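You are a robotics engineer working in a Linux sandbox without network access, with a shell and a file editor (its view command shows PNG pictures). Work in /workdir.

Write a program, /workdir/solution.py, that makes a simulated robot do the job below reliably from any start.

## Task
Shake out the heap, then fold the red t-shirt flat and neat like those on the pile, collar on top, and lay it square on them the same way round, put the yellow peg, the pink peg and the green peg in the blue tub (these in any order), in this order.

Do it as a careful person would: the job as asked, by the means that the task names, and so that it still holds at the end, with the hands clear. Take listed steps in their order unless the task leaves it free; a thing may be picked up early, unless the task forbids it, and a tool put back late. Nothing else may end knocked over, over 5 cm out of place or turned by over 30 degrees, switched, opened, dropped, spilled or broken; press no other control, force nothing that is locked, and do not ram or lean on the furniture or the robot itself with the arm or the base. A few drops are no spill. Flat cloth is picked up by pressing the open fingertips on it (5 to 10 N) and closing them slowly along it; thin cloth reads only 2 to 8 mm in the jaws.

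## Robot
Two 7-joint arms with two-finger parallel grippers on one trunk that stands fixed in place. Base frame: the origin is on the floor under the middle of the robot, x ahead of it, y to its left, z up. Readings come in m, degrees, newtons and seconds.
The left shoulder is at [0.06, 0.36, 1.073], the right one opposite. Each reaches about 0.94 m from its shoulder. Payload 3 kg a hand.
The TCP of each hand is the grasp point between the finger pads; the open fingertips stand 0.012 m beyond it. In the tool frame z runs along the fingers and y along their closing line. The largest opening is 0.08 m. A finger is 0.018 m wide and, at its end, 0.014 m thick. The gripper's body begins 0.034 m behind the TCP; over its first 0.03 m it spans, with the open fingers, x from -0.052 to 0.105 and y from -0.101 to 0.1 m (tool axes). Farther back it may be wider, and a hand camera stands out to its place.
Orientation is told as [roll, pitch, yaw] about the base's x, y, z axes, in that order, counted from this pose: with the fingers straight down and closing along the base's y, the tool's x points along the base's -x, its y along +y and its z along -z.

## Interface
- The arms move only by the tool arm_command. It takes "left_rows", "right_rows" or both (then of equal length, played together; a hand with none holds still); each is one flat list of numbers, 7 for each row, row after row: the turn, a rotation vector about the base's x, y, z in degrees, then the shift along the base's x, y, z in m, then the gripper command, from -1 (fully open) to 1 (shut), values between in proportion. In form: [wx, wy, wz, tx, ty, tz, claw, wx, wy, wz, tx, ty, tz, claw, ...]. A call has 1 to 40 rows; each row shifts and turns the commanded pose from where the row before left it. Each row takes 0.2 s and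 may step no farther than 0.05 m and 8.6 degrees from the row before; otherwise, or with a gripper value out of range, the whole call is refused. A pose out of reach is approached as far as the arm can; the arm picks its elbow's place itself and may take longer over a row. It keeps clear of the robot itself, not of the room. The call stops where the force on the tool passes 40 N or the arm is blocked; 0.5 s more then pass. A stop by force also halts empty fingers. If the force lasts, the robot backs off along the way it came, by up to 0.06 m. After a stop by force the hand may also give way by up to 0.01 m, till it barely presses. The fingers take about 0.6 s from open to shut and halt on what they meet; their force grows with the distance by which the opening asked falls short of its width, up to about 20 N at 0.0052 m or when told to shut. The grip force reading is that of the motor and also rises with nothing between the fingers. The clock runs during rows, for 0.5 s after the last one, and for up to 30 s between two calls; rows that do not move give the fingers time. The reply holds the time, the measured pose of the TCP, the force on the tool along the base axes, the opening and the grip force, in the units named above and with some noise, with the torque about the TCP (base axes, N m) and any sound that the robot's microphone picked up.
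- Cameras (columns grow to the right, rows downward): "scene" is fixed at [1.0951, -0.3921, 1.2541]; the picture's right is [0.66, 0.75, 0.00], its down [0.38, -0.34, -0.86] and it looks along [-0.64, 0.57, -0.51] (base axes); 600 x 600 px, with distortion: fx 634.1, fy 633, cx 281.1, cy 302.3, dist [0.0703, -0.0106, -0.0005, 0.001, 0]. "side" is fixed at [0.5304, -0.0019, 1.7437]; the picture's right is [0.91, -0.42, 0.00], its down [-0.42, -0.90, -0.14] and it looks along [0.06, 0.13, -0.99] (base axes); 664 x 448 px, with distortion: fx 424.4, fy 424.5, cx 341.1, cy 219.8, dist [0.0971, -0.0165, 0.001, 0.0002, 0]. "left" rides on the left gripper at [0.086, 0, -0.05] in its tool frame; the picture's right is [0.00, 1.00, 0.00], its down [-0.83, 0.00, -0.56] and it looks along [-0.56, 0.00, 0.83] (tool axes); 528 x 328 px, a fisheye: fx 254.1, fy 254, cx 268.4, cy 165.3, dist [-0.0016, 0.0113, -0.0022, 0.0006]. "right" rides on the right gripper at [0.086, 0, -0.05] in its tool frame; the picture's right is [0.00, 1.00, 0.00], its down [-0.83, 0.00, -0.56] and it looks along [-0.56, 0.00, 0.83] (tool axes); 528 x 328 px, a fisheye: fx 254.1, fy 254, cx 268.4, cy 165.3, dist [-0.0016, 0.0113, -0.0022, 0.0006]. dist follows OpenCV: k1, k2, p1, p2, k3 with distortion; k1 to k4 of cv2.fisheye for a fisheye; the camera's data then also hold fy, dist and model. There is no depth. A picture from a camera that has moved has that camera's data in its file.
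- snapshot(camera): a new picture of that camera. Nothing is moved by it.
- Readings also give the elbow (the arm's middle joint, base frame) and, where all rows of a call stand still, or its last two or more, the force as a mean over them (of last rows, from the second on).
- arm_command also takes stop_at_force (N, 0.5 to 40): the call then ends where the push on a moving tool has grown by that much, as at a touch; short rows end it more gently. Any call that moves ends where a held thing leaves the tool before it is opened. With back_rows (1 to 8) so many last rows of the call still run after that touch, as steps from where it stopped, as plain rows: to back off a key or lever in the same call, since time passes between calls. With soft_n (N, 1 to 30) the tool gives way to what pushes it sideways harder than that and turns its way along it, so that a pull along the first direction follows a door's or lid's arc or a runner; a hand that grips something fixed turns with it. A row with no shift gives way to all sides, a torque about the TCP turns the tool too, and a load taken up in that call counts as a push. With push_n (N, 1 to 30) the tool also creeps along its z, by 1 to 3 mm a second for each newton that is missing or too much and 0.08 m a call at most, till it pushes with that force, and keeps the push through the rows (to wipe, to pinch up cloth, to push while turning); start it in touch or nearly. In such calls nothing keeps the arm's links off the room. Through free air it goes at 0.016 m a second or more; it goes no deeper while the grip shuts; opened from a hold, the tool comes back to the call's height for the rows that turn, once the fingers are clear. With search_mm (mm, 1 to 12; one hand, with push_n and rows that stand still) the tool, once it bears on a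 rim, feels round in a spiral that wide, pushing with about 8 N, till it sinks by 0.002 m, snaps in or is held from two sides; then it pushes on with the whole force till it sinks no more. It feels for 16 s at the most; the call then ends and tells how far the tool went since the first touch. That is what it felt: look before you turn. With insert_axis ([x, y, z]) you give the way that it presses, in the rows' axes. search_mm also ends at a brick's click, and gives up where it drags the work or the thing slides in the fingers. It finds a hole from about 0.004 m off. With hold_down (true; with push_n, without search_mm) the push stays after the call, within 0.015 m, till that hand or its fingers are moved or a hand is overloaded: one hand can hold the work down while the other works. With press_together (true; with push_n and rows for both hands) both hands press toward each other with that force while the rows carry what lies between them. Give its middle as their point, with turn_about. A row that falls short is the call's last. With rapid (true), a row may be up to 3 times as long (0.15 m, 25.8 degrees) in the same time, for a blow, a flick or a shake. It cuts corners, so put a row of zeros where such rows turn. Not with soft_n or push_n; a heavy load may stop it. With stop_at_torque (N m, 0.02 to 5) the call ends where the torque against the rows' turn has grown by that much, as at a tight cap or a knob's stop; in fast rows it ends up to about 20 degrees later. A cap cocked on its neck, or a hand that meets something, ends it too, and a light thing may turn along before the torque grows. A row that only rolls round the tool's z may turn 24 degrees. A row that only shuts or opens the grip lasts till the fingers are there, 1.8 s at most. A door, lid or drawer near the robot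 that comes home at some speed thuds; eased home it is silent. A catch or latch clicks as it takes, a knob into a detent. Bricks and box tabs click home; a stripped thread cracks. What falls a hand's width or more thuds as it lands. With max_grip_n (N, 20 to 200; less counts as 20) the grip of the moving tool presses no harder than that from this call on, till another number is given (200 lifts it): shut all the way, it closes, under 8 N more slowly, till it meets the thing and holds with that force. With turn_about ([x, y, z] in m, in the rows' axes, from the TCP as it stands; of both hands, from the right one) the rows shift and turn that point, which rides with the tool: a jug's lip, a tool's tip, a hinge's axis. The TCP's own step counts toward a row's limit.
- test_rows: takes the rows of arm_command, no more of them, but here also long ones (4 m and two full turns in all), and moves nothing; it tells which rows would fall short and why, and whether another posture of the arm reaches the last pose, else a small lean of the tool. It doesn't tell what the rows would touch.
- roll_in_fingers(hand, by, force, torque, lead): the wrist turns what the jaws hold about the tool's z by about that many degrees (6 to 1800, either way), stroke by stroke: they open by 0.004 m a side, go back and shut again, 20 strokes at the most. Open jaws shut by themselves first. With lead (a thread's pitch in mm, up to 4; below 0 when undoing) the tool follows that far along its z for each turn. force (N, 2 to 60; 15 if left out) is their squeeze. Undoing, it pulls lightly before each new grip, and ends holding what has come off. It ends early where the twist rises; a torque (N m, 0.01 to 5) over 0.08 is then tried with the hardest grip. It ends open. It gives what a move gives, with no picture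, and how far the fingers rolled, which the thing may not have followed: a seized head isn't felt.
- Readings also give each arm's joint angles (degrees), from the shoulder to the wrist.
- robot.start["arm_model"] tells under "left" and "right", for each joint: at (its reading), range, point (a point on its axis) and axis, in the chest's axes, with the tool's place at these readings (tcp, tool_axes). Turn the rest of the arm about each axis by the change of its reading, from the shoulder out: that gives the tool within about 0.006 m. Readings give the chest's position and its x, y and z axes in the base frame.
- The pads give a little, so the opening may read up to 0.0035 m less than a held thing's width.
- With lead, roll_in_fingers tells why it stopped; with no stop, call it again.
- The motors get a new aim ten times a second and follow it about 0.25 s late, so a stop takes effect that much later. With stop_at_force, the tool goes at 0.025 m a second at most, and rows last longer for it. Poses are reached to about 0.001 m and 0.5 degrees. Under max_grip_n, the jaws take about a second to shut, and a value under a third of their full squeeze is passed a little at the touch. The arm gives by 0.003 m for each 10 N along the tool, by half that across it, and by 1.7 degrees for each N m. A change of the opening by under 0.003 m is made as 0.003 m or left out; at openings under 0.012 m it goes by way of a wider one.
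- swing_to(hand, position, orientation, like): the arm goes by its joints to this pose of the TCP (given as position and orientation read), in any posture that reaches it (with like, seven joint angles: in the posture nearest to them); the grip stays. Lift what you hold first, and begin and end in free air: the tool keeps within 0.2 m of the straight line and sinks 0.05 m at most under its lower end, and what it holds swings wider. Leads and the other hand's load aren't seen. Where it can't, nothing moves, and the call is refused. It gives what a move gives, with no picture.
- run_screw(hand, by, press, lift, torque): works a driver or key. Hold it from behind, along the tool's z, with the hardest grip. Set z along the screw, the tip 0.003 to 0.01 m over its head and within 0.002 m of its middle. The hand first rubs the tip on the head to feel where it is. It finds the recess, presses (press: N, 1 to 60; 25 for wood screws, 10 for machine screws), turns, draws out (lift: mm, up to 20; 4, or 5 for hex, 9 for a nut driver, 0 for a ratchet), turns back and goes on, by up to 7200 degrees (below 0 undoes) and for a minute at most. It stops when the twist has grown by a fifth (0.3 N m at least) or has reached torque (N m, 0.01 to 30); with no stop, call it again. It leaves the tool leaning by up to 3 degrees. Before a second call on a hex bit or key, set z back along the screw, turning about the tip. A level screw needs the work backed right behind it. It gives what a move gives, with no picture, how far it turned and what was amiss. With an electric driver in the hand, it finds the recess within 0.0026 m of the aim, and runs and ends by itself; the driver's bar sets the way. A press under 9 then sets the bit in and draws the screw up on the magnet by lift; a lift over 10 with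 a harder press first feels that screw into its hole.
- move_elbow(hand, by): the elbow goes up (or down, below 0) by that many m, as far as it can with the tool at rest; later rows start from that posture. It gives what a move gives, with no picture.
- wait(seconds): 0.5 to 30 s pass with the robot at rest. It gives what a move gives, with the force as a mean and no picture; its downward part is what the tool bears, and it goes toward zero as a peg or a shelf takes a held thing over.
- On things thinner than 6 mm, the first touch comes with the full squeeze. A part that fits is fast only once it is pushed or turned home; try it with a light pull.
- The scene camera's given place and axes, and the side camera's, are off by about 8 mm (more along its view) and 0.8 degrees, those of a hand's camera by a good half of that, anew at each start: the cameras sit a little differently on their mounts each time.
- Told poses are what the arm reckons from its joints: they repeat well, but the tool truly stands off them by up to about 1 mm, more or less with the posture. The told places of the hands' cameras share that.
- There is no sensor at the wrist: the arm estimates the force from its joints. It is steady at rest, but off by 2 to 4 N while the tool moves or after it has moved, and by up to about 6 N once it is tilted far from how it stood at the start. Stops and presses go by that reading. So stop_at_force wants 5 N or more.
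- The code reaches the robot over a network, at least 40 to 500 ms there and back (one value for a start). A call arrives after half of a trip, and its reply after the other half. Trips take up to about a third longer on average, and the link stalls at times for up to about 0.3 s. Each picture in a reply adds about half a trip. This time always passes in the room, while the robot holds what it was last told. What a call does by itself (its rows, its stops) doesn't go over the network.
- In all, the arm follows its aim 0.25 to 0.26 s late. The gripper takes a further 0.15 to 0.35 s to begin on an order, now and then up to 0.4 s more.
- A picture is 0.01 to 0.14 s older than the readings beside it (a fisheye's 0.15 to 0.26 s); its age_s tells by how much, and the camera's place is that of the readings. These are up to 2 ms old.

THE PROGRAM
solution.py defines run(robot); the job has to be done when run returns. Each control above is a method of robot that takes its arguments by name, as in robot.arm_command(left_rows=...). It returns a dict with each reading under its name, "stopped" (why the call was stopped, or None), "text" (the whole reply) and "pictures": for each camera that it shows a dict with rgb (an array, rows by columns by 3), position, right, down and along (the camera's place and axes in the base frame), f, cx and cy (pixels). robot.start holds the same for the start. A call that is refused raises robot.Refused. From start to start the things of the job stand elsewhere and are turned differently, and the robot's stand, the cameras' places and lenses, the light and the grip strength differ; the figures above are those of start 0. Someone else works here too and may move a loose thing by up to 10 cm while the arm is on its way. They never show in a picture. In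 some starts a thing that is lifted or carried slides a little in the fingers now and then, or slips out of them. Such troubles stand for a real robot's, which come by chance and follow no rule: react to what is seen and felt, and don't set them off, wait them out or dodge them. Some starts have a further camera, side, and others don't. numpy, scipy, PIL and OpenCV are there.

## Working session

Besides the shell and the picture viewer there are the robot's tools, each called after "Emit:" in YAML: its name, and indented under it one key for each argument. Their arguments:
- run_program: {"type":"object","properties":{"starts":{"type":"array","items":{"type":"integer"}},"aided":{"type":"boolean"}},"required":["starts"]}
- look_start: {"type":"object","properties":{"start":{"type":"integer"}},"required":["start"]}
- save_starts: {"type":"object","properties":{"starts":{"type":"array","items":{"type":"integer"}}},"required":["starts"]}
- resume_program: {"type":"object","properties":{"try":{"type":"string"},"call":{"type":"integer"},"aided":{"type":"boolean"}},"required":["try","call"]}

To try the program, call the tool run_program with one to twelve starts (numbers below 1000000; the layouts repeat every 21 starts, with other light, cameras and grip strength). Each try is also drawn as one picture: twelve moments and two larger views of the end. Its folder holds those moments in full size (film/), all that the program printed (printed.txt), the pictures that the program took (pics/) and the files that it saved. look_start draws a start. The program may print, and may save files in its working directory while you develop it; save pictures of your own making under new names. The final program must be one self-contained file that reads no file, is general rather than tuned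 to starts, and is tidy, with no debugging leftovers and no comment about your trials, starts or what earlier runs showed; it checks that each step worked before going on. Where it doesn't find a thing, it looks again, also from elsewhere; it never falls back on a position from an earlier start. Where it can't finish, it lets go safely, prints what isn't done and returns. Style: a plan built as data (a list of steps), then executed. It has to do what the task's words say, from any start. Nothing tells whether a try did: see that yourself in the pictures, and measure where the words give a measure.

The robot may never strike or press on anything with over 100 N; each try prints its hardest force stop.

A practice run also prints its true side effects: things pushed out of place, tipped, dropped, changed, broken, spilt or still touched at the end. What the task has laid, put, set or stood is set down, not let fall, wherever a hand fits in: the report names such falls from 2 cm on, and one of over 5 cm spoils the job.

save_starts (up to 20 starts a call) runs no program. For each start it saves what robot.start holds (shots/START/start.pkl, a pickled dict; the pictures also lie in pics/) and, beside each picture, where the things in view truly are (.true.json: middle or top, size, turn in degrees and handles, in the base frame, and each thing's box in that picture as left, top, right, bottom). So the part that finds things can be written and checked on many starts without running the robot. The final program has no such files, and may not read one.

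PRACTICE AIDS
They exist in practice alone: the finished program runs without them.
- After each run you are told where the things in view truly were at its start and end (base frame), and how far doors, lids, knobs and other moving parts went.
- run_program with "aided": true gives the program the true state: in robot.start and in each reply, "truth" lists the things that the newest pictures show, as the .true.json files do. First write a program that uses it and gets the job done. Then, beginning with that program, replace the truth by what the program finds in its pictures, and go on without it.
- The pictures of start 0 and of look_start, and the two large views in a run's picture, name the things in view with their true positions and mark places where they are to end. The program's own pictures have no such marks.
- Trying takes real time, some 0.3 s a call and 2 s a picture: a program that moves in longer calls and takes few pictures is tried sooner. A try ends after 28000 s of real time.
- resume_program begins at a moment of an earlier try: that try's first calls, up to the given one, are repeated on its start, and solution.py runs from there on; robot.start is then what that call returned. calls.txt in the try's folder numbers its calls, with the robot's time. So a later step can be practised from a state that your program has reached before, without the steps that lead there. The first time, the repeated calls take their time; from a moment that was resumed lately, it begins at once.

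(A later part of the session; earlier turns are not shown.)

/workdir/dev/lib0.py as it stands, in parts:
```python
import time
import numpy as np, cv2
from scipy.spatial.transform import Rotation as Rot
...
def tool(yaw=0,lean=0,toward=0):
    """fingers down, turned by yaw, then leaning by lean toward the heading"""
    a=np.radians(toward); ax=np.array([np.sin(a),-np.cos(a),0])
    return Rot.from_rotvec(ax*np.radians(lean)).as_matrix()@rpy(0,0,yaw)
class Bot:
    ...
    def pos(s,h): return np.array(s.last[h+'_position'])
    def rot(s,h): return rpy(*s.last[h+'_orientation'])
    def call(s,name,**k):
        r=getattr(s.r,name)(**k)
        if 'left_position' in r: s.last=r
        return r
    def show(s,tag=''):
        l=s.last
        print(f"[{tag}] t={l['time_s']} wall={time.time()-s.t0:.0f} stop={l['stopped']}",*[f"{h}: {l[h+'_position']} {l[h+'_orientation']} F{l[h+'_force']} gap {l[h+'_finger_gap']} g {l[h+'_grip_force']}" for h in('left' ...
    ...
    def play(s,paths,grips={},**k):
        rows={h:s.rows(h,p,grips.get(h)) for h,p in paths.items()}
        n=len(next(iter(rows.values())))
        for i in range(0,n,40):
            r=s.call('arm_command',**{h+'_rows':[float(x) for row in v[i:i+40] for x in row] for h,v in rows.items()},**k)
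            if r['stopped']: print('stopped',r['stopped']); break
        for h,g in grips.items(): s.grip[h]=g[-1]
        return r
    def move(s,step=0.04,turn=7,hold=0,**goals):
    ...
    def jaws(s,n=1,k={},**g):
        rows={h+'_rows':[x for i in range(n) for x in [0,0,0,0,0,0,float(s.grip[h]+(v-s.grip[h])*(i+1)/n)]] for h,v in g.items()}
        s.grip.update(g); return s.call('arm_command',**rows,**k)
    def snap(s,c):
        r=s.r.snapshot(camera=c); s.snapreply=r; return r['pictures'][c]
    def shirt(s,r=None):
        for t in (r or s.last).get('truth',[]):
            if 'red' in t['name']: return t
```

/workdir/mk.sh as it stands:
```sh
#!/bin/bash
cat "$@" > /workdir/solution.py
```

Emit:
run_program:
  starts: [0,2,6,7]
  aided: true

```text
start 0: the program ran to its end; ended at 15 s after 7 calls; force stops 0; side effects: child tee is still touched; picture: runs/005_start0/film.png
truly, at the start (base frame, m): small red t-shirt middle [0.77, -0.113, 0.775], its own corners (two of the hem, then the upper outer ends) [[0.763, -0.157, 0.741], [0.743, -0.107, 0.742], [0.76, 0.003, 0.741], [0.828, -0.153, 0.741]], the middle of its top edge [0.771, -0.083, 0.796], 18% lying open; yellow peg middle [0.555, 0.381, 0.749], turned -144.0 degrees; peg tub top [0.643, 0.187, 0.744], turned -58.0 degrees; pink peg middle [0.641, 0.384, 0.749], turned -94.0 degrees; green peg middle [0.702, 0.365, 0.749], turned -90.0 degrees; blue tub middle [0.643, 0.187, 0.765], turned -58.0 degrees
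truly, at the end (base frame, m): small red t-shirt middle [0.643, -0.097, 1.104], its own corners (two of the hem, then the upper outer ends) [[0.654, -0.055, 0.893], [0.717, -0.142, 1.058], [0.67, -0.085, 1.29], [0.616, -0.145, 0.919]], the middle of its top edge [0.686, -0.118, 1.156], 10% lying open; yellow peg middle [0.555, 0.381, 0.749], turned -144.0 degrees; peg tub top [0.643, 0.187, 0.744], turned -58.0 degrees; pink peg middle [0.641, 0.384, 0.749], turned -94.0 degrees; green peg middle [0.702, 0.365, 0.749], turned -90.0 degrees; blue tub middle [0.643, 0.187, 0.765], turned -58.0 degrees
wall 1798121598.1033459
[above] t=2.8 wall=2 stop=None
   left: [0.3997, 0.4501, 1.0998] [0.0, 0.0, 0.0] F[2.3, 0.2, 0.1] gap 0.08 g 0.0
   right: [0.7611, -0.0121, 0.92] [0.2, -15.0, 19.9] F[1.0, -1.8, 1.2] gap 0.08 g 0.1
stopped stopped in row 3 (right hand): the force on the tool changed by as much as was asked; the commanded pose now lies on the row's line, as far along as the tool got
[touch] t=7.3 wall=22 stop=stopped in row 3 (right hand): the force on the tool changed by as much as was asked; the commanded pose now lies on the row's line, as far along as the tool got
   left: [0.3998, 0.4499, 1.0998] [0.0, 0.0, 0.0] F[1.0, 0.8, 0.4] gap 0.08 g 0.1
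   right: [0.7621, -0.0118, 0.7608] [-1.1, -15.3, 20.0] F[-0.3, -1.2, 4.0] gap 0.08 g 0.1
[shut] t=10.6 wall=42 stop=None
   left: [0.3999, 0.4498, 1.0998] [0.0, 0.1, 0.0] F[0.9, 0.7, 0.2] gap 0.08 g 0.0
   right: [0.7613, -0.0123, 0.7614] [-0.5, -15.2, 20.2] F[0.4, -1.8, 4.4] gap 0.0078 g 8.8
[up] t=14.6 wall=63 stop=None
   left: [0.4433, 0.3178, 1.0993] [-3.4, -40.0, -50.8] F[-0.9, 0.8, -0.1] gap 0.08 g 0.0
   right: [0.6647, -0.0886, 1.3118] [0.7, -2.0, 2.8] F[-0.4, -1.4, 0.5] gap 0.0076 g 8.5
{'name': 'small red t-shirt', 'centre': [0.642, -0.095, 1.104], 'corners': [[0.588, -0.151, 0.915], [0.707, -0.153, 1.063], [0.698, -0.033, 0.959], [0.586, -0.063, 0.944]], 'top_z': 1.327, 'own_corners': [[0.648, -0.054, 0.894], [0.712, -0.144, 1.058], [0.671, -0.084, 1.29], [0.613, -0.134, 0.918]], 'lies_open': 0.1, 'neck': [0.685, -0.119, 1.156]}
{'name': 'small red t-shirt', 'centre': [0.647, -0.096, 1.104], 'corners': [[0.605, -0.164, 0.915], [0.72, -0.143, 1.063], [0.702, -0.033, 0.96], [0.592, -0.066, 0.942]], 'top_z': 1.327, 'own_corners': [[0.654, -0.056, 0.893], [0.723, -0.133, 1.059], [0.67, -0.085, 1.29], [0.628, -0.144, 0.918]], 'lies_open': 0.09, 'neck': [0.69, -0.114, 1.157]}
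wall 1798121664.5952463

start 2: the program ran to its end; ended at 13 s after 7 calls; force stops 0; side effects: child tee is still touched; picture: runs/005_start2/film.png
truly, at the start (base frame, m): small red t-shirt middle [0.767, -0.11, 0.772], its own corners (two of the hem, then the upper outer ends) [[0.846, -0.105, 0.741], [0.774, -0.114, 0.741], [0.718, -0.011, 0.741], [0.822, -0.186, 0.741]], the middle of its top edge [0.683, -0.087, 0.745], 20% lying open; yellow peg middle [0.584, 0.412, 0.749], turned -92.0 degrees; peg tub top [0.608, 0.218, 0.744], turned -97.0 degrees; pink peg middle [0.635, 0.358, 0.749], turned -83.0 degrees; green peg middle [0.687, 0.375, 0.749], turned -92.0 degrees; blue tub middle [0.608, 0.218, 0.765], turned -97.0 degrees
truly, at the end (base frame, m): small red t-shirt middle [0.661, -0.096, 1.161], its own corners (two of the hem, then the upper outer ends) [[0.705, -0.026, 1.139], [0.662, -0.038, 1.184], [0.653, -0.069, 1.3], [0.733, -0.103, 0.931]], the middle of its top edge [0.629, -0.032, 1.091], 12% lying open; yellow peg middle [0.584, 0.412, 0.749], turned -92.0 degrees; peg tub top [0.608, 0.218, 0.744], turned -97.0 degrees; pink peg middle [0.635, 0.358, 0.749], turned -83.0 degrees; green peg middle [0.687, 0.375, 0.749], turned -92.0 degrees; blue tub middle [0.608, 0.218, 0.765], turned -97.0 degrees
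wall 1798121598.257262
[above] t=2.3 wall=2 stop=None
   left: [0.3996, 0.4502, 1.0993] [0.0, 0.0, -0.1] F[-1.1, 0.2, -1.3] gap 0.08 g 0.1
   right: [0.7247, -0.0248, 0.9201] [0.2, -14.8, 20.0] F[0.0, 0.8, -1.5] gap 0.08 g 0.0
stopped stopped in row 3 (right hand): the force on the tool changed by as much as was asked; the commanded pose now lies on the row's line, as far along as the tool got
[touch] t=6.3 wall=23 stop=stopped in row 3 (right hand): the force on the tool changed by as much as was asked; the commanded pose now lies on the row's line, as far along as the tool got
   left: [0.3994, 0.4507, 1.0992] [0.0, 0.0, -0.1] F[-0.4, 0.8, -1.8] gap 0.08 g 0.0
   right: [0.7248, -0.0233, 0.7641] [-1.3, -15.5, 20.2] F[0.6, -0.9, 2.8] gap 0.08 g 0.1
[shut] t=8.9 wall=40 stop=None
   left: [0.3997, 0.4503, 1.0992] [0.0, 0.0, -0.1] F[-0.3, 0.7, -1.3] gap 0.08 g 0.1
   right: [0.7243, -0.025, 0.7627] [-0.2, -14.9, 19.9] F[0.0, -0.5, 1.9] gap 0.0032 g 37.3
[up] t=12.8 wall=59 stop=None
   left: [0.445, 0.3178, 1.0986] [-3.2, -39.7, -51.2] F[-2.0, 1.5, -0.6] gap 0.08 g 0.0
   right: [0.658, -0.0906, 1.32] [0.4, -2.1, 2.6] F[0.6, 0.0, -1.4] gap 0.0032 g 37.3
{'name': 'small red t-shirt', 'centre': [0.663, -0.096, 1.161], 'corners': [[0.602, -0.158, 1.231], [0.763, -0.083, 1.026], [0.705, -0.017, 1.119], [0.6, -0.037, 1.04]], 'top_z': 1.334, 'own_corners': [[0.701, -0.025, 1.139], [0.661, -0.038, 1.184], [0.653, -0.069, 1.299], [0.739, -0.099, 0.932]], 'lies_open': 0.12, 'neck': [0.627, -0.034, 1.09]}
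{'name': 'small red t-shirt', 'centre': [0.661, -0.097, 1.162], 'corners': [[0.614, -0.162, 1.234], [0.762, -0.086, 1.026], [0.705, -0.019, 1.118], [0.6, -0.034, 1.041]], 'top_z': 1.334, 'own_corners': [[0.701, -0.026, 1.139], [0.661, -0.038, 1.184], [0.652, -0.069, 1.3], [0.737, -0.101, 0.933]], 'lies_open': 0.12, 'neck': [0.627, -0.032, 1.091]}
wall 1798121659.2571487

start 6: the program ran to its end; ended at 17 s after 7 calls; force stops 0; side effects: child tee is still touched; picture: runs/005_start6/film.png
truly, at the start (base frame, m): small red t-shirt middle [0.767, -0.109, 0.772], its own corners (two of the hem, then the upper outer ends) [[0.846, -0.105, 0.741], [0.774, -0.114, 0.741], [0.718, -0.011, 0.741], [0.822, -0.186, 0.741]], the middle of its top edge [0.683, -0.087, 0.745], 20% lying open; yellow peg middle [0.555, 0.422, 0.749], turned -33.0 degrees; peg tub top [0.606, 0.209, 0.744], turned -86.0 degrees; pink peg middle [0.634, 0.337, 0.749], turned -102.0 degrees; green peg middle [0.705, 0.384, 0.749], turned -111.0 degrees; blue tub middle [0.606, 0.209, 0.765], turned -86.0 degrees
truly, at the end (base frame, m): small red t-shirt middle [0.651, -0.099, 1.069], its own corners (two of the hem, then the upper outer ends) [[0.655, -0.073, 0.862], [0.615, -0.06, 1.017], [0.675, -0.069, 1.302], [0.615, -0.13, 0.865]], the middle of its top edge [0.667, -0.05, 1.075], 10% lying open; yellow peg middle [0.555, 0.422, 0.749], turned -33.0 degrees; peg tub top [0.606, 0.209, 0.744], turned -86.0 degrees; pink peg middle [0.634, 0.337, 0.749], turned -102.0 degrees; green peg middle [0.705, 0.384, 0.749], turned -111.0 degrees; blue tub middle [0.606, 0.209, 0.765], turned -86.0 degrees
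wall 1798121595.5841954
[above] t=2.2 wall=1 stop=None
   left: [0.3997, 0.4503, 1.1] [0.2, -0.2, 0.1] F[-0.2, -0.1, -0.6] gap 0.0799 g 0.0
   right: [0.724, -0.0244, 0.9198] [-0.1, -14.8, 19.9] F[-0.4, 0.9, 1.0] gap 0.0799 g 0.1
stopped stopped in row 3 (right hand): the force on the tool changed by as much as was asked; the commanded pose now lies on the row's line, as far along as the tool got
[touch] t=6.7 wall=23 stop=stopped in row 3 (right hand): the force on the tool changed by as much as was asked; the commanded pose now lies on the row's line, as far along as the tool got
   left: [0.3994, 0.4505, 1.1] [0.3, -0.2, 0.1] F[-1.1, -0.2, -0.4] gap 0.0799 g 0.0
   right: [0.7255, -0.0226, 0.7659] [-1.2, -15.4, 20.2] F[0.8, 1.1, 4.7] gap 0.0799 g 0.1
[shut] t=12.5 wall=55 stop=None
   left: [0.3998, 0.4501, 1.0999] [0.3, -0.2, 0.1] F[-0.5, 0.8, 1.1] gap 0.0799 g 0.1
   right: [0.7247, -0.0242, 0.7641] [0.0, -15.3, 20.1] F[0.3, -0.4, 0.6] gap 0.0037 g 3.3
[up] t=16.6 wall=78 stop=None
   left: [0.4452, 0.3185, 1.1002] [-3.4, -39.8, -50.8] F[0.7, 0.3, 1.6] gap 0.0799 g 0.0
   right: [0.6593, -0.0907, 1.3175] [0.3, -1.8, 2.5] F[0.4, 0.9, -0.1] gap 0.0033 g 3.6
{'name': 'small red t-shirt', 'centre': [0.638, -0.092, 1.069], 'corners': [[0.689, -0.146, 0.94], [0.705, -0.08, 0.987], [0.6, -0.027, 0.997], [0.575, -0.135, 0.868]], 'top_z': 1.317, 'own_corners': [[0.638, -0.058, 0.863], [0.607, -0.047, 1.02], [0.677, -0.069, 1.302], [0.584, -0.111, 0.867]], 'lies_open': 0.1, 'neck': [0.663, -0.047, 1.075]}
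{'name': 'small red t-shirt', 'centre': [0.647, -0.096, 1.069], 'corners': [[0.708, -0.148, 0.944], [0.715, -0.079, 0.99], [0.607, -0.034, 0.995], [0.599, -0.143, 0.866]], 'top_z': 1.318, 'own_corners': [[0.651, -0.066, 0.863], [0.615, -0.052, 1.018], [0.676, -0.069, 1.302], [0.605, -0.118, 0.866]], 'lies_open': 0.1, 'neck': [0.669, -0.049, 1.075]}
wall 1798121676.2547958

start 7: the program ran to its end; ended at 15 s after 7 calls; force stops 0; side effects: child tee is still touched; picture: runs/005_start7/film.png
truly, at the start (base frame, m): small red t-shirt middle [0.77, -0.037, 0.775], its own corners (two of the hem, then the upper outer ends) [[0.777, 0.007, 0.741], [0.797, -0.043, 0.742], [0.779, -0.153, 0.741], [0.712, 0.003, 0.741]], the middle of its top edge [0.769, -0.066, 0.797], 18% lying open; yellow peg middle [0.584, 0.42, 0.749], turned -93.0 degrees; peg tub top [0.641, 0.296, 0.744], turned -94.0 degrees; pink peg middle [0.63, 0.442, 0.749], turned -83.0 degrees; green peg middle [0.684, 0.449, 0.749], turned -96.0 degrees; blue tub middle [0.641, 0.296, 0.765], turned -94.0 degrees
truly, at the end (base frame, m): small red t-shirt middle [0.681, -0.101, 1.101], its own corners (two of the hem, then the upper outer ends) [[0.658, -0.164, 0.895], [0.645, -0.033, 1.059], [0.658, -0.107, 1.297], [0.721, -0.084, 0.91]], the middle of its top edge [0.66, -0.038, 1.141], 10% lying open; yellow peg middle [0.584, 0.42, 0.749], turned -93.0 degrees; peg tub top [0.641, 0.296, 0.744], turned -94.0 degrees; pink peg middle [0.63, 0.442, 0.749], turned -83.0 degrees; green peg middle [0.684, 0.449, 0.749], turned -96.0 degrees; blue tub middle [0.641, 0.296, 0.765], turned -94.0 degrees
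wall 1798121596.5375645
[above] t=2.2 wall=2 stop=None
   left: [0.3997, 0.4507, 1.1003] [-0.1, 0.0, 0.0] F[0.0, -1.0, 1.0] gap 0.08 g 0.1
   right: [0.7777, -0.1381, 0.9209] [0.0, -14.8, 20.2] F[-0.4, 1.5, -0.3] gap 0.08 g 0.0
stopped stopped in row 3 (right hand): the force on the tool changed by as much as was asked; the commanded pose now lies on the row's line, as far along as the tool got
[touch] t=7.1 wall=25 stop=stopped in row 3 (right hand): the force on the tool changed by as much as was asked; the commanded pose now lies on the row's line, as far along as the tool got
   left: [0.3996, 0.4504, 1.1002] [0.0, 0.0, 0.0] F[-0.5, -0.5, 1.5] gap 0.08 g 0.1
   right: [0.7786, -0.1391, 0.7604] [0.6, -15.3, 19.5] F[-0.5, 1.7, 2.9] gap 0.08 g 0.1
[shut] t=10.2 wall=42 stop=None
   left: [0.3996, 0.4505, 1.1002] [0.0, 0.0, 0.0] F[-0.1, -0.7, 1.4] gap 0.08 g 0.0
   right: [0.7779, -0.1384, 0.7603] [0.4, -15.3, 19.8] F[0.5, 2.9, 4.2] gap 0.0067 g 14.9
[up] t=14.5 wall=67 stop=None
   left: [0.4451, 0.3167, 1.0996] [-3.1, -40.1, -51.2] F[-0.3, 0.1, 1.8] gap 0.08 g 0.1
   right: [0.6668, -0.1045, 1.316] [-0.2, -2.1, 2.7] F[1.4, -0.1, -1.2] gap 0.0065 g 14.4
{'name': 'small red t-shirt', 'centre': [0.683, -0.102, 1.102], 'corners': [[0.691, -0.189, 0.913], [0.741, -0.076, 0.972], [0.639, -0.031, 1.095], [0.63, -0.151, 0.992]], 'top_z': 1.333, 'own_corners': [[0.692, -0.177, 0.896], [0.631, -0.046, 1.059], [0.658, -0.107, 1.297], [0.715, -0.079, 0.91]], 'lies_open': 0.1, 'neck': [0.648, -0.047, 1.142]}
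{'name': 'small red t-shirt', 'centre': [0.679, -0.098, 1.101], 'corners': [[0.656, -0.174, 0.922], [0.743, -0.08, 0.972], [0.653, -0.018, 1.096], [0.612, -0.15, 0.955]], 'top_z': 1.333, 'own_corners': [[0.658, -0.161, 0.894], [0.641, -0.03, 1.061], [0.658, -0.107, 1.297], [0.716, -0.074, 0.91]], 'lies_open': 0.1, 'neck': [0.657, -0.036, 1.142]}
wall 1798121666.9018173
```

```bash
cd /workdir; grep wall runs/*/printed.txt | grep -v stop
```

```text
runs/005_start0/printed.txt:wall 1798121598.1033459
runs/005_start0/printed.txt:wall 1798121664.5952463
runs/005_start2/printed.txt:wall 1798121598.257262
runs/005_start2/printed.txt:wall 1798121659.2571487
runs/005_start6/printed.txt:wall 1798121595.5841954
runs/005_start6/printed.txt:wall 1798121676.2547958
runs/005_start7/printed.txt:wall 1798121596.5375645
runs/005_start7/printed.txt:wall 1798121666.9018173
```

```bash
cd /workdir; which gcc g++ cc clang; python3 - <<'E'
s=open('dev/lib0.py').read()
s=s.replace("import time\n","import time, builtins\n_log=open('log.txt','w')\ndef print(*a,**k): builtins.print(*a,**k,file=_log,flush=True)\n")
s+='''
    def own(s):
        t=s.shirt()
        if t is None: s.snap('side'); t=s.shirt(s.snapreply)
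        return np.array(t['own_corners']+[t['neck']])
    def fresh(s):
        s.call('wait',seconds=0.5); return s.own()
def grab(b,h,p,R):
    p=np.array(p,float)
    b.move(**{h:([p[0],p[1],0.775],R)},step=0.03)
    b.move(**{h:[p[0],p[1],0.745]},step=0.005,stop_at_force=6); b.show('touch')
    b.jaws(**{h:1},n=1); b.show('shut')
'''
open('dev/lib0.py','w').write(s)
E
cat > dev/e3.py <<'E'
def run(robot):
    b=Bot(robot)
    t=b.shirt(); c=np.array(t['own_corners'])
    k=np.argmax(np.linalg.norm(c[:,:2]-t['centre'][:2],axis=1))
    p=c[k]; d=np.array(t['centre'])-p; d[2]=0; p=p+d/np.linalg.norm(d)*0.01
    b.move(left=([0.45,0.35,1.05],tool(-45,45,-45)),right=([p[0],p[1],0.90],tool(20,15,20)),step=0.049); b.show('above')
    grab(b,'right',p,tool(20,15,20))
    b.move(right=([0.62,-0.05,1.45],tool(40,65,40)),left=([0.48,0.2,1.0],tool(-60,80,-60))); b.show('up'); print(b.own())
    for i in range(2):
        b.move(right=[0.62,-0.05,1.33],step=0.13,rapid=True) if 0 else None
    P=[(np.array([0.62,-0.05,1.45+dz]),b.rot('right')) for dz in (-0.12,0,-0.12,0,-0.12,0,0,0,0,0)]
    b.play({'right':P},rapid=True); b.show('shaken'); print(b.own())
    c=b.fresh(); print(c); b.snap('left')
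    q=c[3]; R=tool(-60,80,-60); z=R[:,2]
    b.move(left=(q-z*0.08+[0,0,0.012],R)); b.snap('left'); c=b.own(); print(c)
    q=c[3]
    b.move(left=q+z*0.012+[0,0,0.012],step=0.02); b.snap('left'); print(b.own())
    b.jaws(left=1); b.show('left shut')
    b.move(left=([0.62,0.16,1.25],tool(-45,60,-45)),right=([0.62,-0.16,1.25],tool(45,60,45)),step=0.03); b.show('both'); print(b.own())
    for w in (0.19,0.21,0.23,0.25):
        b.move(left=[0.62,w,1.25],right=[0.62,-w,1.25],step=0.01); b.show('w'); print(b.own())
        if b.last['right_force'][1]-b.last['left_force'][1]>9: break
    b.snap('scene'); b.snap('side'); b.snap('left')
E
./mk.sh dev/lib0.py dev/e3.py
```

```text
which: no gcc in (/usr/local/sbin:/usr/local/bin:/usr/sbin:/usr/bin:/sbin:/bin)
which: no g++ in (/usr/local/sbin:/usr/local/bin:/usr/sbin:/usr/bin:/sbin:/bin)
which: no cc in (/usr/local/sbin:/usr/local/bin:/usr/sbin:/usr/bin:/sbin:/bin)
which: no clang in (/usr/local/sbin:/usr/local/bin:/usr/sbin:/usr/bin:/sbin:/bin)
```

Emit:
run_program:
  starts: [0,6,7]
  aided: true

```text
start 0: the program ran to its end; ended at 34 s after 19 calls; force stops 0; side effects: child tee is still touched; picture: runs/006_start0/film.png
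truly, at the start (base frame, m): small red t-shirt middle [0.77, -0.113, 0.775], its own corners (two of the hem, then the upper outer ends) [[0.763, -0.157, 0.741], [0.743, -0.107, 0.742], [0.76, 0.003, 0.741], [0.828, -0.153, 0.741]], the middle of its top edge [0.771, -0.083, 0.796], 18% lying open; yellow peg middle [0.555, 0.381, 0.749], turned -144.0 degrees; peg tub top [0.643, 0.187, 0.744], turned -58.0 degrees; pink peg middle [0.641, 0.384, 0.749], turned -94.0 degrees; green peg middle [0.702, 0.365, 0.749], turned -90.0 degrees; blue tub middle [0.643, 0.187, 0.765], turned -58.0 degrees
truly, at the end (base frame, m): small red t-shirt middle [0.626, 0.017, 1.244], its own corners (two of the hem, then the upper outer ends) [[0.638, 0.186, 1.215], [0.687, 0.055, 1.227], [0.629, -0.196, 1.241], [0.63, 0.2, 1.236]], the middle of its top edge [0.601, -0.031, 1.196], 23% lying open; yellow peg middle [0.555, 0.381, 0.749], turned -144.0 degrees; peg tub top [0.643, 0.187, 0.744], turned -58.0 degrees; pink peg middle [0.641, 0.384, 0.749], turned -94.0 degrees; green peg middle [0.702, 0.365, 0.749], turned -90.0 degrees

start 6: the program ran to its end; ended at 42 s after 21 calls; force stops 0; side effects: child tee is still touched; picture: runs/006_start6/film.png
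truly, at the start (base frame, m): small red t-shirt middle [0.767, -0.109, 0.772], its own corners (two of the hem, then the upper outer ends) [[0.846, -0.105, 0.741], [0.774, -0.114, 0.741], [0.718, -0.011, 0.741], [0.822, -0.186, 0.741]], the middle of its top edge [0.683, -0.087, 0.745], 20% lying open; yellow peg middle [0.555, 0.422, 0.749], turned -33.0 degrees; peg tub top [0.606, 0.209, 0.744], turned -86.0 degrees; pink peg middle [0.634, 0.337, 0.749], turned -102.0 degrees; green peg middle [0.705, 0.384, 0.749], turned -111.0 degrees; blue tub middle [0.606, 0.209, 0.765], turned -86.0 degrees
truly, at the end (base frame, m): small red t-shirt middle [0.63, 0.013, 1.21], its own corners (two of the hem, then the upper outer ends) [[0.63, 0.247, 1.18], [0.635, 0.004, 1.041], [0.623, -0.233, 1.238], [0.625, 0.203, 1.255]], the middle of its top edge [0.646, -0.025, 1.16], 20% lying open; yellow peg middle [0.555, 0.422, 0.749], turned -33.0 degrees; peg tub top [0.606, 0.209, 0.744], turned -86.0 degrees; pink peg middle [0.634, 0.337, 0.749], turned -102.0 degrees; green peg middle [0.705, 0.384, 0.749], turned -111.0 degrees

start 7: the program ran to its end; ended at 40 s after 20 calls; force stops 0; side effects: child tee is still touched; picture: runs/006_start7/film.png
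truly, at the start (base frame, m): small red t-shirt middle [0.77, -0.037, 0.775], its own corners (two of the hem, then the upper outer ends) [[0.777, 0.007, 0.741], [0.797, -0.043, 0.742], [0.779, -0.153, 0.741], [0.712, 0.003, 0.741]], the middle of its top edge [0.769, -0.066, 0.797], 18% lying open; yellow peg middle [0.584, 0.42, 0.749], turned -93.0 degrees; peg tub top [0.641, 0.296, 0.744], turned -94.0 degrees; pink peg middle [0.63, 0.442, 0.749], turned -83.0 degrees; green peg middle [0.684, 0.449, 0.749], turned -96.0 degrees; blue tub middle [0.641, 0.296, 0.765], turned -94.0 degrees
truly, at the end (base frame, m): small red t-shirt middle [0.63, -0.022, 1.185], its own corners (two of the hem, then the upper outer ends) [[0.627, 0.122, 0.98], [0.626, -0.163, 1.0], [0.63, -0.219, 1.236], [0.611, 0.238, 1.249]], the middle of its top edge [0.598, -0.026, 1.222], 18% lying open; yellow peg middle [0.584, 0.42, 0.749], turned -93.0 degrees; peg tub top [0.641, 0.296, 0.744], turned -94.0 degrees; pink peg middle [0.63, 0.442, 0.749], turned -83.0 degrees; green peg middle [0.684, 0.449, 0.749], turned -96.0 degrees
```

```bash
cd /workdir; cat runs/006_start6/log.txt
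```

```text
[above] t=2.6 wall=1 stop=None
   left: [0.4493, 0.3502, 1.0497] [0.0, -45.0, -45.1] F[-0.3, 2.3, 1.5] gap 0.0799 g 0.0
   right: [0.7228, -0.0201, 0.8997] [0.2, -15.0, 20.0] F[-0.1, 0.3, 1.0] gap 0.0799 g 0.1
stopped stopped in row 5 (right hand): the force on the tool changed by as much as was asked; the commanded pose now lies on the row's line, as far along as the tool got
[touch] t=6.2 wall=15 stop=stopped in row 5 (right hand): the force on the tool changed by as much as was asked; the commanded pose now lies on the row's line, as far along as the tool got
   left: [0.4491, 0.35, 1.0498] [0.0, -45.1, -45.1] F[-0.5, 1.6, -0.6] gap 0.0799 g 0.1
   right: [0.7226, -0.0199, 0.7656] [-0.7, -15.2, 20.2] F[-0.4, 1.7, 3.2] gap 0.0799 g 0.0
[shut] t=12.1 wall=42 stop=None
   left: [0.4493, 0.3499, 1.0497] [0.0, -45.1, -45.1] F[0.5, 1.4, -1.1] gap 0.0799 g 0.1
   right: [0.7221, -0.0201, 0.7635] [-0.3, -15.0, 20.2] F[0.3, -0.2, -1.0] gap 0.0037 g 4.4
[up] t=16.6 wall=61 stop=None
   left: [0.4804, 0.2006, 0.9998] [-0.2, -80.0, -59.7] F[0.4, 2.9, 1.7] gap 0.0799 g 0.0
   right: [0.6199, -0.0513, 1.4501] [0.6, -65.0, 39.5] F[1.4, -0.3, 1.4] gap 0.0037 g 4.9
[[ 0.648 -0.097  0.979]
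 [ 0.663 -0.016  1.133]
 [ 0.626 -0.033  1.433]
 [ 0.614 -0.014  0.991]
 [ 0.679 -0.072  1.214]]
[shaken] t=19.5 wall=72 stop=None
   left: [0.4803, 0.2007, 0.9998] [-0.4, -79.9, -59.5] F[0.7, 0.9, 0.7] gap 0.0799 g 0.1
   right: [0.6197, -0.0495, 1.4498] [0.6, -65.0, 39.5] F[1.0, 0.1, 0.9] gap 0.0037 g 4.3
[[ 0.606 -0.079  0.956]
 [ 0.673 -0.047  1.116]
 [ 0.627 -0.031  1.433]
 [ 0.642 -0.016  0.981]
 [ 0.646 -0.095  1.213]]
[[ 0.596 -0.073  0.956]
 [ 0.673 -0.05   1.116]
 [ 0.627 -0.031  1.433]
 [ 0.643 -0.016  0.981]
 [ 0.644 -0.097  1.213]]
[[ 0.6   -0.074  0.956]
 [ 0.673 -0.047  1.116]
 [ 0.627 -0.03   1.433]
 [ 0.643 -0.014  0.981]
 [ 0.645 -0.094  1.213]]
[[ 0.599 -0.079  0.956]
 [ 0.676 -0.053  1.116]
 [ 0.626 -0.031  1.433]
 [ 0.647 -0.022  0.981]
 [ 0.642 -0.097  1.213]]
[left shut] t=31.5 wall=123 stop=None
   left: [0.6497, -0.0249, 0.9908] [-0.4, -80.1, -59.5] F[-0.2, 2.0, 1.6] gap 0.003 g 4.0
   right: [0.6193, -0.0496, 1.4495] [0.6, -65.0, 39.5] F[0.8, 0.0, 1.3] gap 0.0037 g 4.7
[both] t=34.6 wall=139 stop=None
   left: [0.6193, 0.1599, 1.2501] [0.5, -59.5, -45.4] F[1.3, 1.8, 0.8] gap 0.003 g 3.4
   right: [0.6205, -0.1597, 1.2503] [0.2, -59.9, 44.6] F[0.6, 0.2, 1.2] gap 0.0037 g 3.7
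[[ 0.652  0.162  1.183]
 [ 0.658  0.025  0.978]
 [ 0.625 -0.142  1.233]
 [ 0.609  0.169  1.247]
 [ 0.634  0.018  1.115]]
[w] t=36.2 wall=147 stop=None
   left: [0.6202, 0.1899, 1.2501] [0.5, -59.6, -45.4] F[-1.4, 2.3, 0.6] gap 0.003 g 4.2
   right: [0.6198, -0.1895, 1.2501] [0.1, -59.9, 44.6] F[2.3, 0.3, -0.4] gap 0.0037 g 4.9
[[ 0.643  0.21   1.19 ]
 [ 0.628  0.012  0.983]
 [ 0.624 -0.172  1.232]
 [ 0.61   0.199  1.247]
 [ 0.632  0.013  1.138]]
[w] t=37.7 wall=154 stop=None
   left: [0.6203, 0.2098, 1.2507] [0.5, -59.6, -45.4] F[0.1, 1.4, 0.4] gap 0.003 g 3.7
   right: [0.6206, -0.2098, 1.2504] [0.1, -59.9, 44.6] F[1.2, 1.7, 0.6] gap 0.0037 g 5.0
[[ 0.64   0.231  1.19 ]
 [ 0.63   0.005  0.998]
 [ 0.625 -0.192  1.234]
 [ 0.61   0.219  1.248]
 [ 0.624  0.008  1.155]]
[w] t=39.1 wall=161 stop=None
   left: [0.6193, 0.2294, 1.2504] [0.5, -59.6, -45.5] F[-2.2, -0.2, 0.6] gap 0.0033 g 4.3
   right: [0.6202, -0.2295, 1.2497] [0.2, -59.9, 44.6] F[1.2, 3.4, 0.3] gap 0.0041 g 4.9
[[ 0.637  0.243  1.187]
 [ 0.632  0.003  1.017]
 [ 0.624 -0.212  1.236]
 [ 0.609  0.238  1.248]
 [ 0.637  0.006  1.171]]
[w] t=40.6 wall=169 stop=None
   left: [0.6209, 0.2498, 1.2496] [0.6, -59.6, -45.5] F[0.3, -0.2, 0.4] gap 0.003 g 4.5
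   right: [0.6197, -0.2503, 1.2493] [0.2, -59.9, 44.6] F[1.8, 3.7, 0.2] gap 0.0041 g 5.3
[[ 0.628  0.246  1.18 ]
 [ 0.637  0.004  1.039]
 [ 0.623 -0.234  1.238]
 [ 0.626  0.203  1.255]
 [ 0.648 -0.025  1.158]]
```

View /workdir/runs/006_start7/film.png

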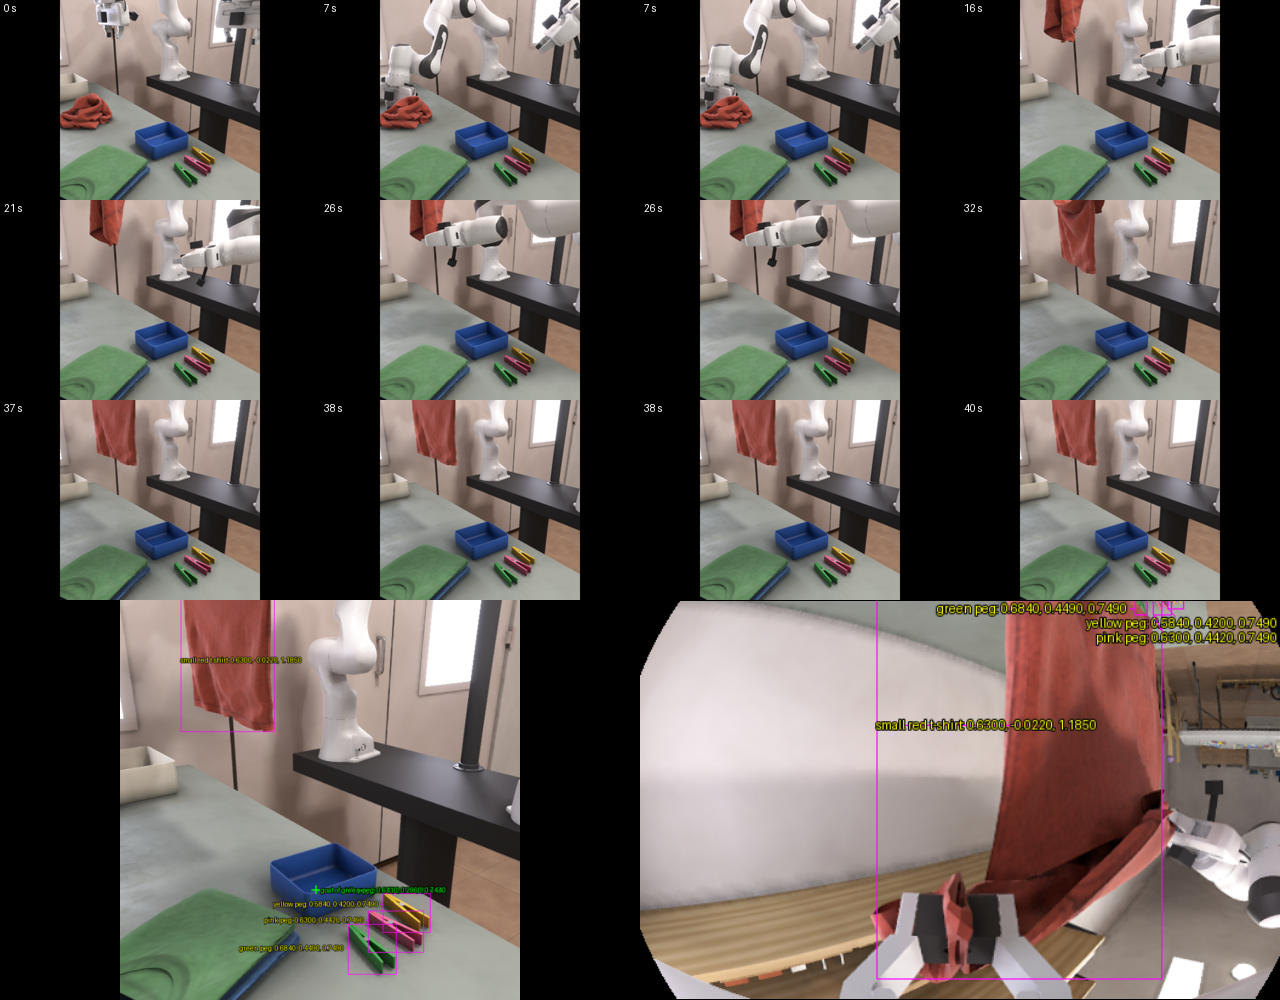

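```bash
cd /workdir; grep -A7 '^\[w\]\|shut' runs/006_start7/log.txt | grep -v '^ \[\|^\[\[' | head -40; cat > dev/mont.py <<'E'
import sys,cv2,numpy as np
def mont(files,out,cols=3,w=600,h=None):
    ims=[]
    for f in files:
        im=cv2.imread(f) if isinstance(f,str) else f
        hh=h or int(w*0.7)
        k=min(w/im.shape[1],hh/im.shape[0]); im=cv2.resize(im,None,fx=k,fy=k,interpolation=cv2.INTER_AREA if k<1 else cv2.INTER_CUBIC)
        c=np.zeros((hh,w,3),np.uint8); c[:im.shape[0],:im.shape[1]]=im[:hh,:w]
        if isinstance(f,str): cv2.putText(c,f.replace('runs/','').replace('pics/','').replace('.png',''),(3,14),0,0.5,(0,255,255),1)
        ims.append(c)
    while len(ims)%cols: ims.append(np.zeros_like(ims[0]))
    cv2.imwrite(out,np.vstack([np.hstack(ims[i:i+cols]) for i in range(0,len(ims),cols)]))
if __name__=='__main__':
    mont(sys.argv[3:],'/workdir/dev/m.jpg',int(sys.argv[1]),int(sys.argv[2]))
E
python3 dev/mont.py 3 560 $(ls runs/006_start7/pics/*.png | grep -v 000_)
```

```text
[shut] t=10.6 wall=32 stop=None
   left: [0.4496, 0.3497, 1.0507] [0.3, -44.9, -45.1] F[-0.6, -0.8, 1.8] gap 0.08 g 0.0
   right: [0.7779, -0.1425, 0.7585] [0.3, -15.0, 19.6] F[0.5, 1.8, 2.6] gap 0.0063 g 16.0
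[up] t=15.8 wall=54 stop=None
   left: [0.4807, 0.2005, 1.0003] [-0.4, -80.0, -59.7] F[-2.0, -0.6, 3.0] gap 0.08 g 0.0
   right: [0.6192, -0.0518, 1.4491] [0.0, -65.0, 40.0] F[-0.8, -1.0, -1.8] gap 0.0055 g 25.6
--
[left shut] t=29.0 wall=109 stop=None
   left: [0.644, -0.005, 1.0601] [-0.4, -80.0, -59.7] F[-0.5, -0.8, 2.7] gap 0.0022 g 26.3
   right: [0.6205, -0.0499, 1.4499] [0.0, -65.0, 40.0] F[-1.1, -1.7, -1.6] gap 0.0055 g 26.0
[both] t=32.0 wall=125 stop=None
   left: [0.6197, 0.1597, 1.2495] [0.3, -59.9, -45.5] F[-0.4, -1.4, 1.5] gap 0.002 g 26.1
   right: [0.6194, -0.1588, 1.2498] [-0.2, -60.1, 45.1] F[-0.1, -0.9, -0.3] gap 0.0055 g 25.6
--
[w] t=33.8 wall=134 stop=None
   left: [0.6199, 0.1895, 1.2505] [0.2, -59.9, -45.0] F[-1.4, -1.4, 1.9] gap 0.002 g 25.8
   right: [0.6202, -0.1902, 1.2505] [-0.2, -60.0, 45.0] F[0.6, 0.6, -1.6] gap 0.0055 g 26.2
[w] t=35.4 wall=143 stop=None
   left: [0.6195, 0.2098, 1.2498] [0.3, -59.9, -45.1] F[-2.4, -3.0, 1.7] gap 0.002 g 25.7
   right: [0.6198, -0.2105, 1.2503] [-0.2, -60.1, 45.0] F[-1.1, 0.8, -2.5] gap 0.0055 g 26.4
[w] t=37.0 wall=152 stop=None
   left: [0.6205, 0.2283, 1.2495] [0.6, -59.8, -45.5] F[-1.9, -6.8, 1.4] gap 0.002 g 26.2
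   right: [0.6196, -0.2275, 1.2496] [-0.1, -60.0, 45.3] F[-0.2, 5.8, -2.8] gap 0.0055 g 26.1
```

View /workdir/dev/m.jpg

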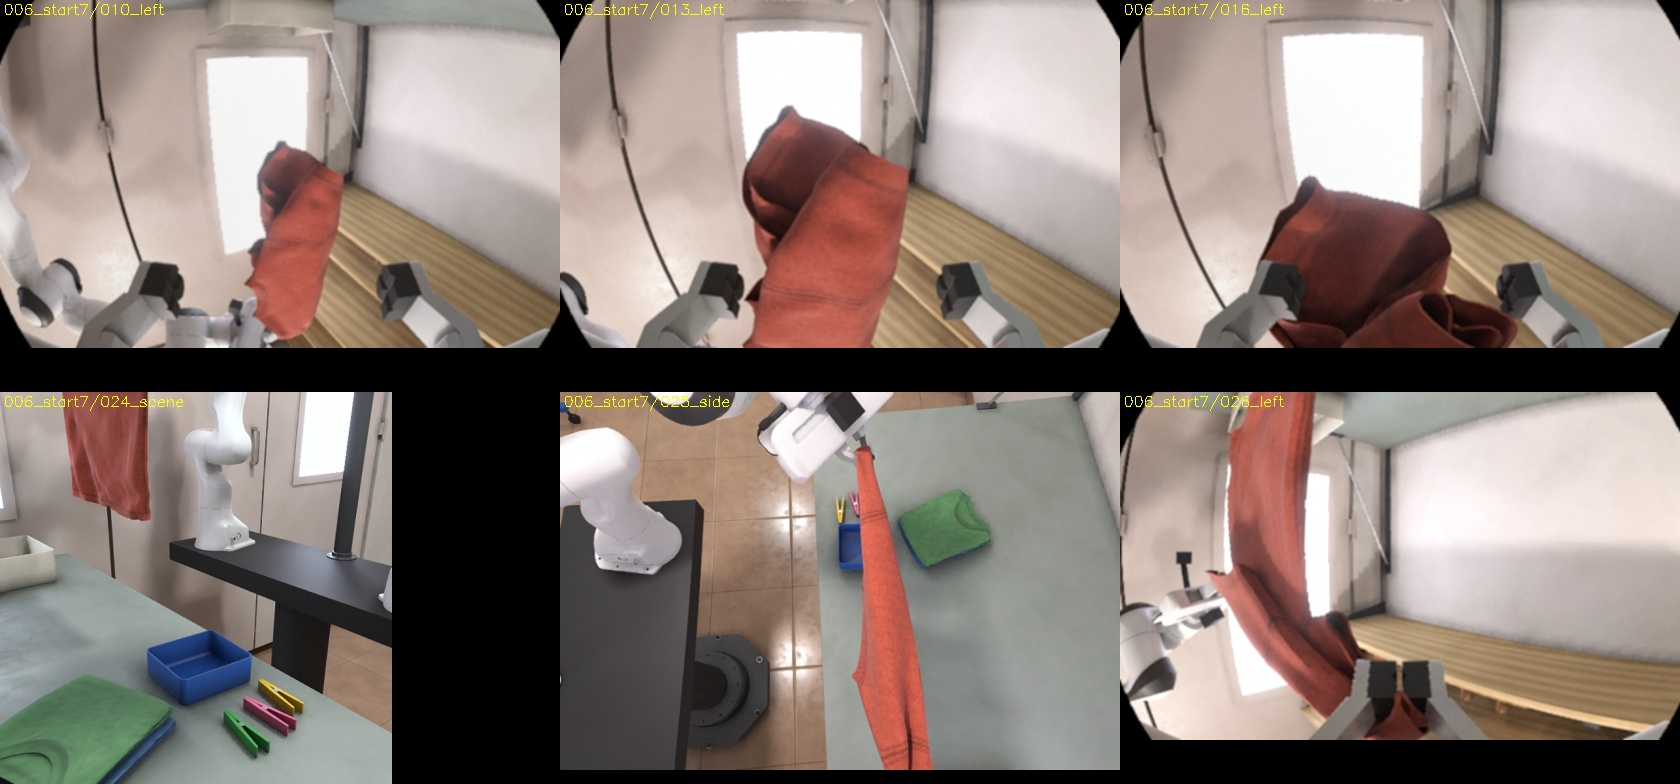

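```bash
cd /workdir; cat >> dev/lib0.py <<'E'
SG={'left':1,'right':-1}; OT={'left':'right','right':'left'}
def high(b,h,**o):
    g=SG[h]
    b.move(**{h:([0.62,-0.10+g*0.03,1.47],tool(-g*40,65,-g*40)),OT[h]:([0.50,-0.1-g*0.24,1.05],tool(g*60,80,g*60))},step=0.045)
def shake(b,hs,n=2,a=0.12):
    b.play({h:[(b.pos(h)+[0,0,dz],b.rot(h)) for dz in (-a,0)*n+(0,0,0)] for h in hs},rapid=True)
def air(b,h,k,up=0.012):
    g=SG[h]; R=tool(-g*60,80,-g*60); z=R[:,2]
    q=b.own()[k]
    b.move(**{h:(q-z*0.09+[0,0,up],R)}); q=b.own()[k]
    b.move(**{h:q+z*0.012+[0,0,up]},step=0.025)
    b.jaws(**{h:1}); b.show('air shut'); print(b.own())
def both(b,w,x=0.62,y=-0.1,z=1.28,lean=60,yaw=45):
    b.move(left=([x,y+w/2,z],tool(-yaw,lean,-yaw)),right=([x,y-w/2,z],tool(yaw,lean,yaw)),step=0.035); b.show('both'); print(b.own())
def stretch(b,w,wmax):
    f0=b.last['right_force'][1]-b.last['left_force'][1]
    while w<wmax:
        w+=0.02
        b.move(left=b.pos('left')+[0,0.01,0],right=b.pos('right')-[0,0.01,0],step=0.01)
        f=b.last['right_force'][1]-b.last['left_force'][1]; print('w',w,f,f0)
        if f>5: break
    print(b.own())
    return w
E
cat > dev/e4.py <<'E'
def run(robot):
    b=Bot(robot); var=int(round(robot.start['left_position'][0]*1e4))
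    t=b.shirt(); c=np.array(t['own_corners'])
    diag=t['centre'][1]<-0.08
    k=np.argmax(np.linalg.norm(c[:,:2]-t['centre'][:2],axis=1))
    p=c[k]; d=np.array(t['centre'])-p; d[2]=0; p=p+d/np.linalg.norm(d)*0.01
    b.move(left=([0.45,0.35,1.05],tool(-45,45,-45)),right=([p[0],p[1],0.90],tool(20,15,20)),step=0.049); b.show('above')
    grab(b,'right',p,tool(20,15,20))
    high(b,'right'); shake(b,['right']); c=b.fresh(); print(c); b.snap('left')
    k=np.argmin(c[:2,2]); air(b,'left',k)
    both(b,0.3)
    b.jaws(right=-1); b.move(right=b.pos('right')+[-0.08,-0.1,0])
    high(b,'left'); shake(b,['left']); c=b.fresh(); print(c); b.snap('right')
    k2=np.argmin(c[:4,2]) if diag else 1-k
    air(b,'right',k2)
    both(b,0.42 if diag else 0.24); w=stretch(b,0.42 if diag else 0.24,0.6 if diag else 0.32)
    shake(b,['left','right']); print(b.own())
    b.snap('scene'); b.snap('left')
    L=0.25 if diag else 0.42
    both(b,w,x=0.84,y=-0.12,z=0.74+L+0.05,lean=60,yaw=35)
    both(b,w,x=0.84,y=-0.12,z=0.74+L-0.05,lean=60,yaw=35)
    both(b,w,x=0.6 if diag else 0.54,y=-0.12,z=0.80,lean=20,yaw=60)
    b.jaws(left=-0.3,right=-0.3)
    b.move(left=b.pos('left')+[-0.03,0.02,0.08],right=b.pos('right')+[-0.03,-0.02,0.08])
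    b.move(left=([0.45,0.4,1.1],tool(0,0,0)),right=([0.45,-0.35,1.2],tool(0,0,0))); print(b.own())
    b.snap('side'); b.snap('scene'); b.snap('right')
E
./mk.sh dev/lib0.py dev/e4.py
```

```text
(no output)
```

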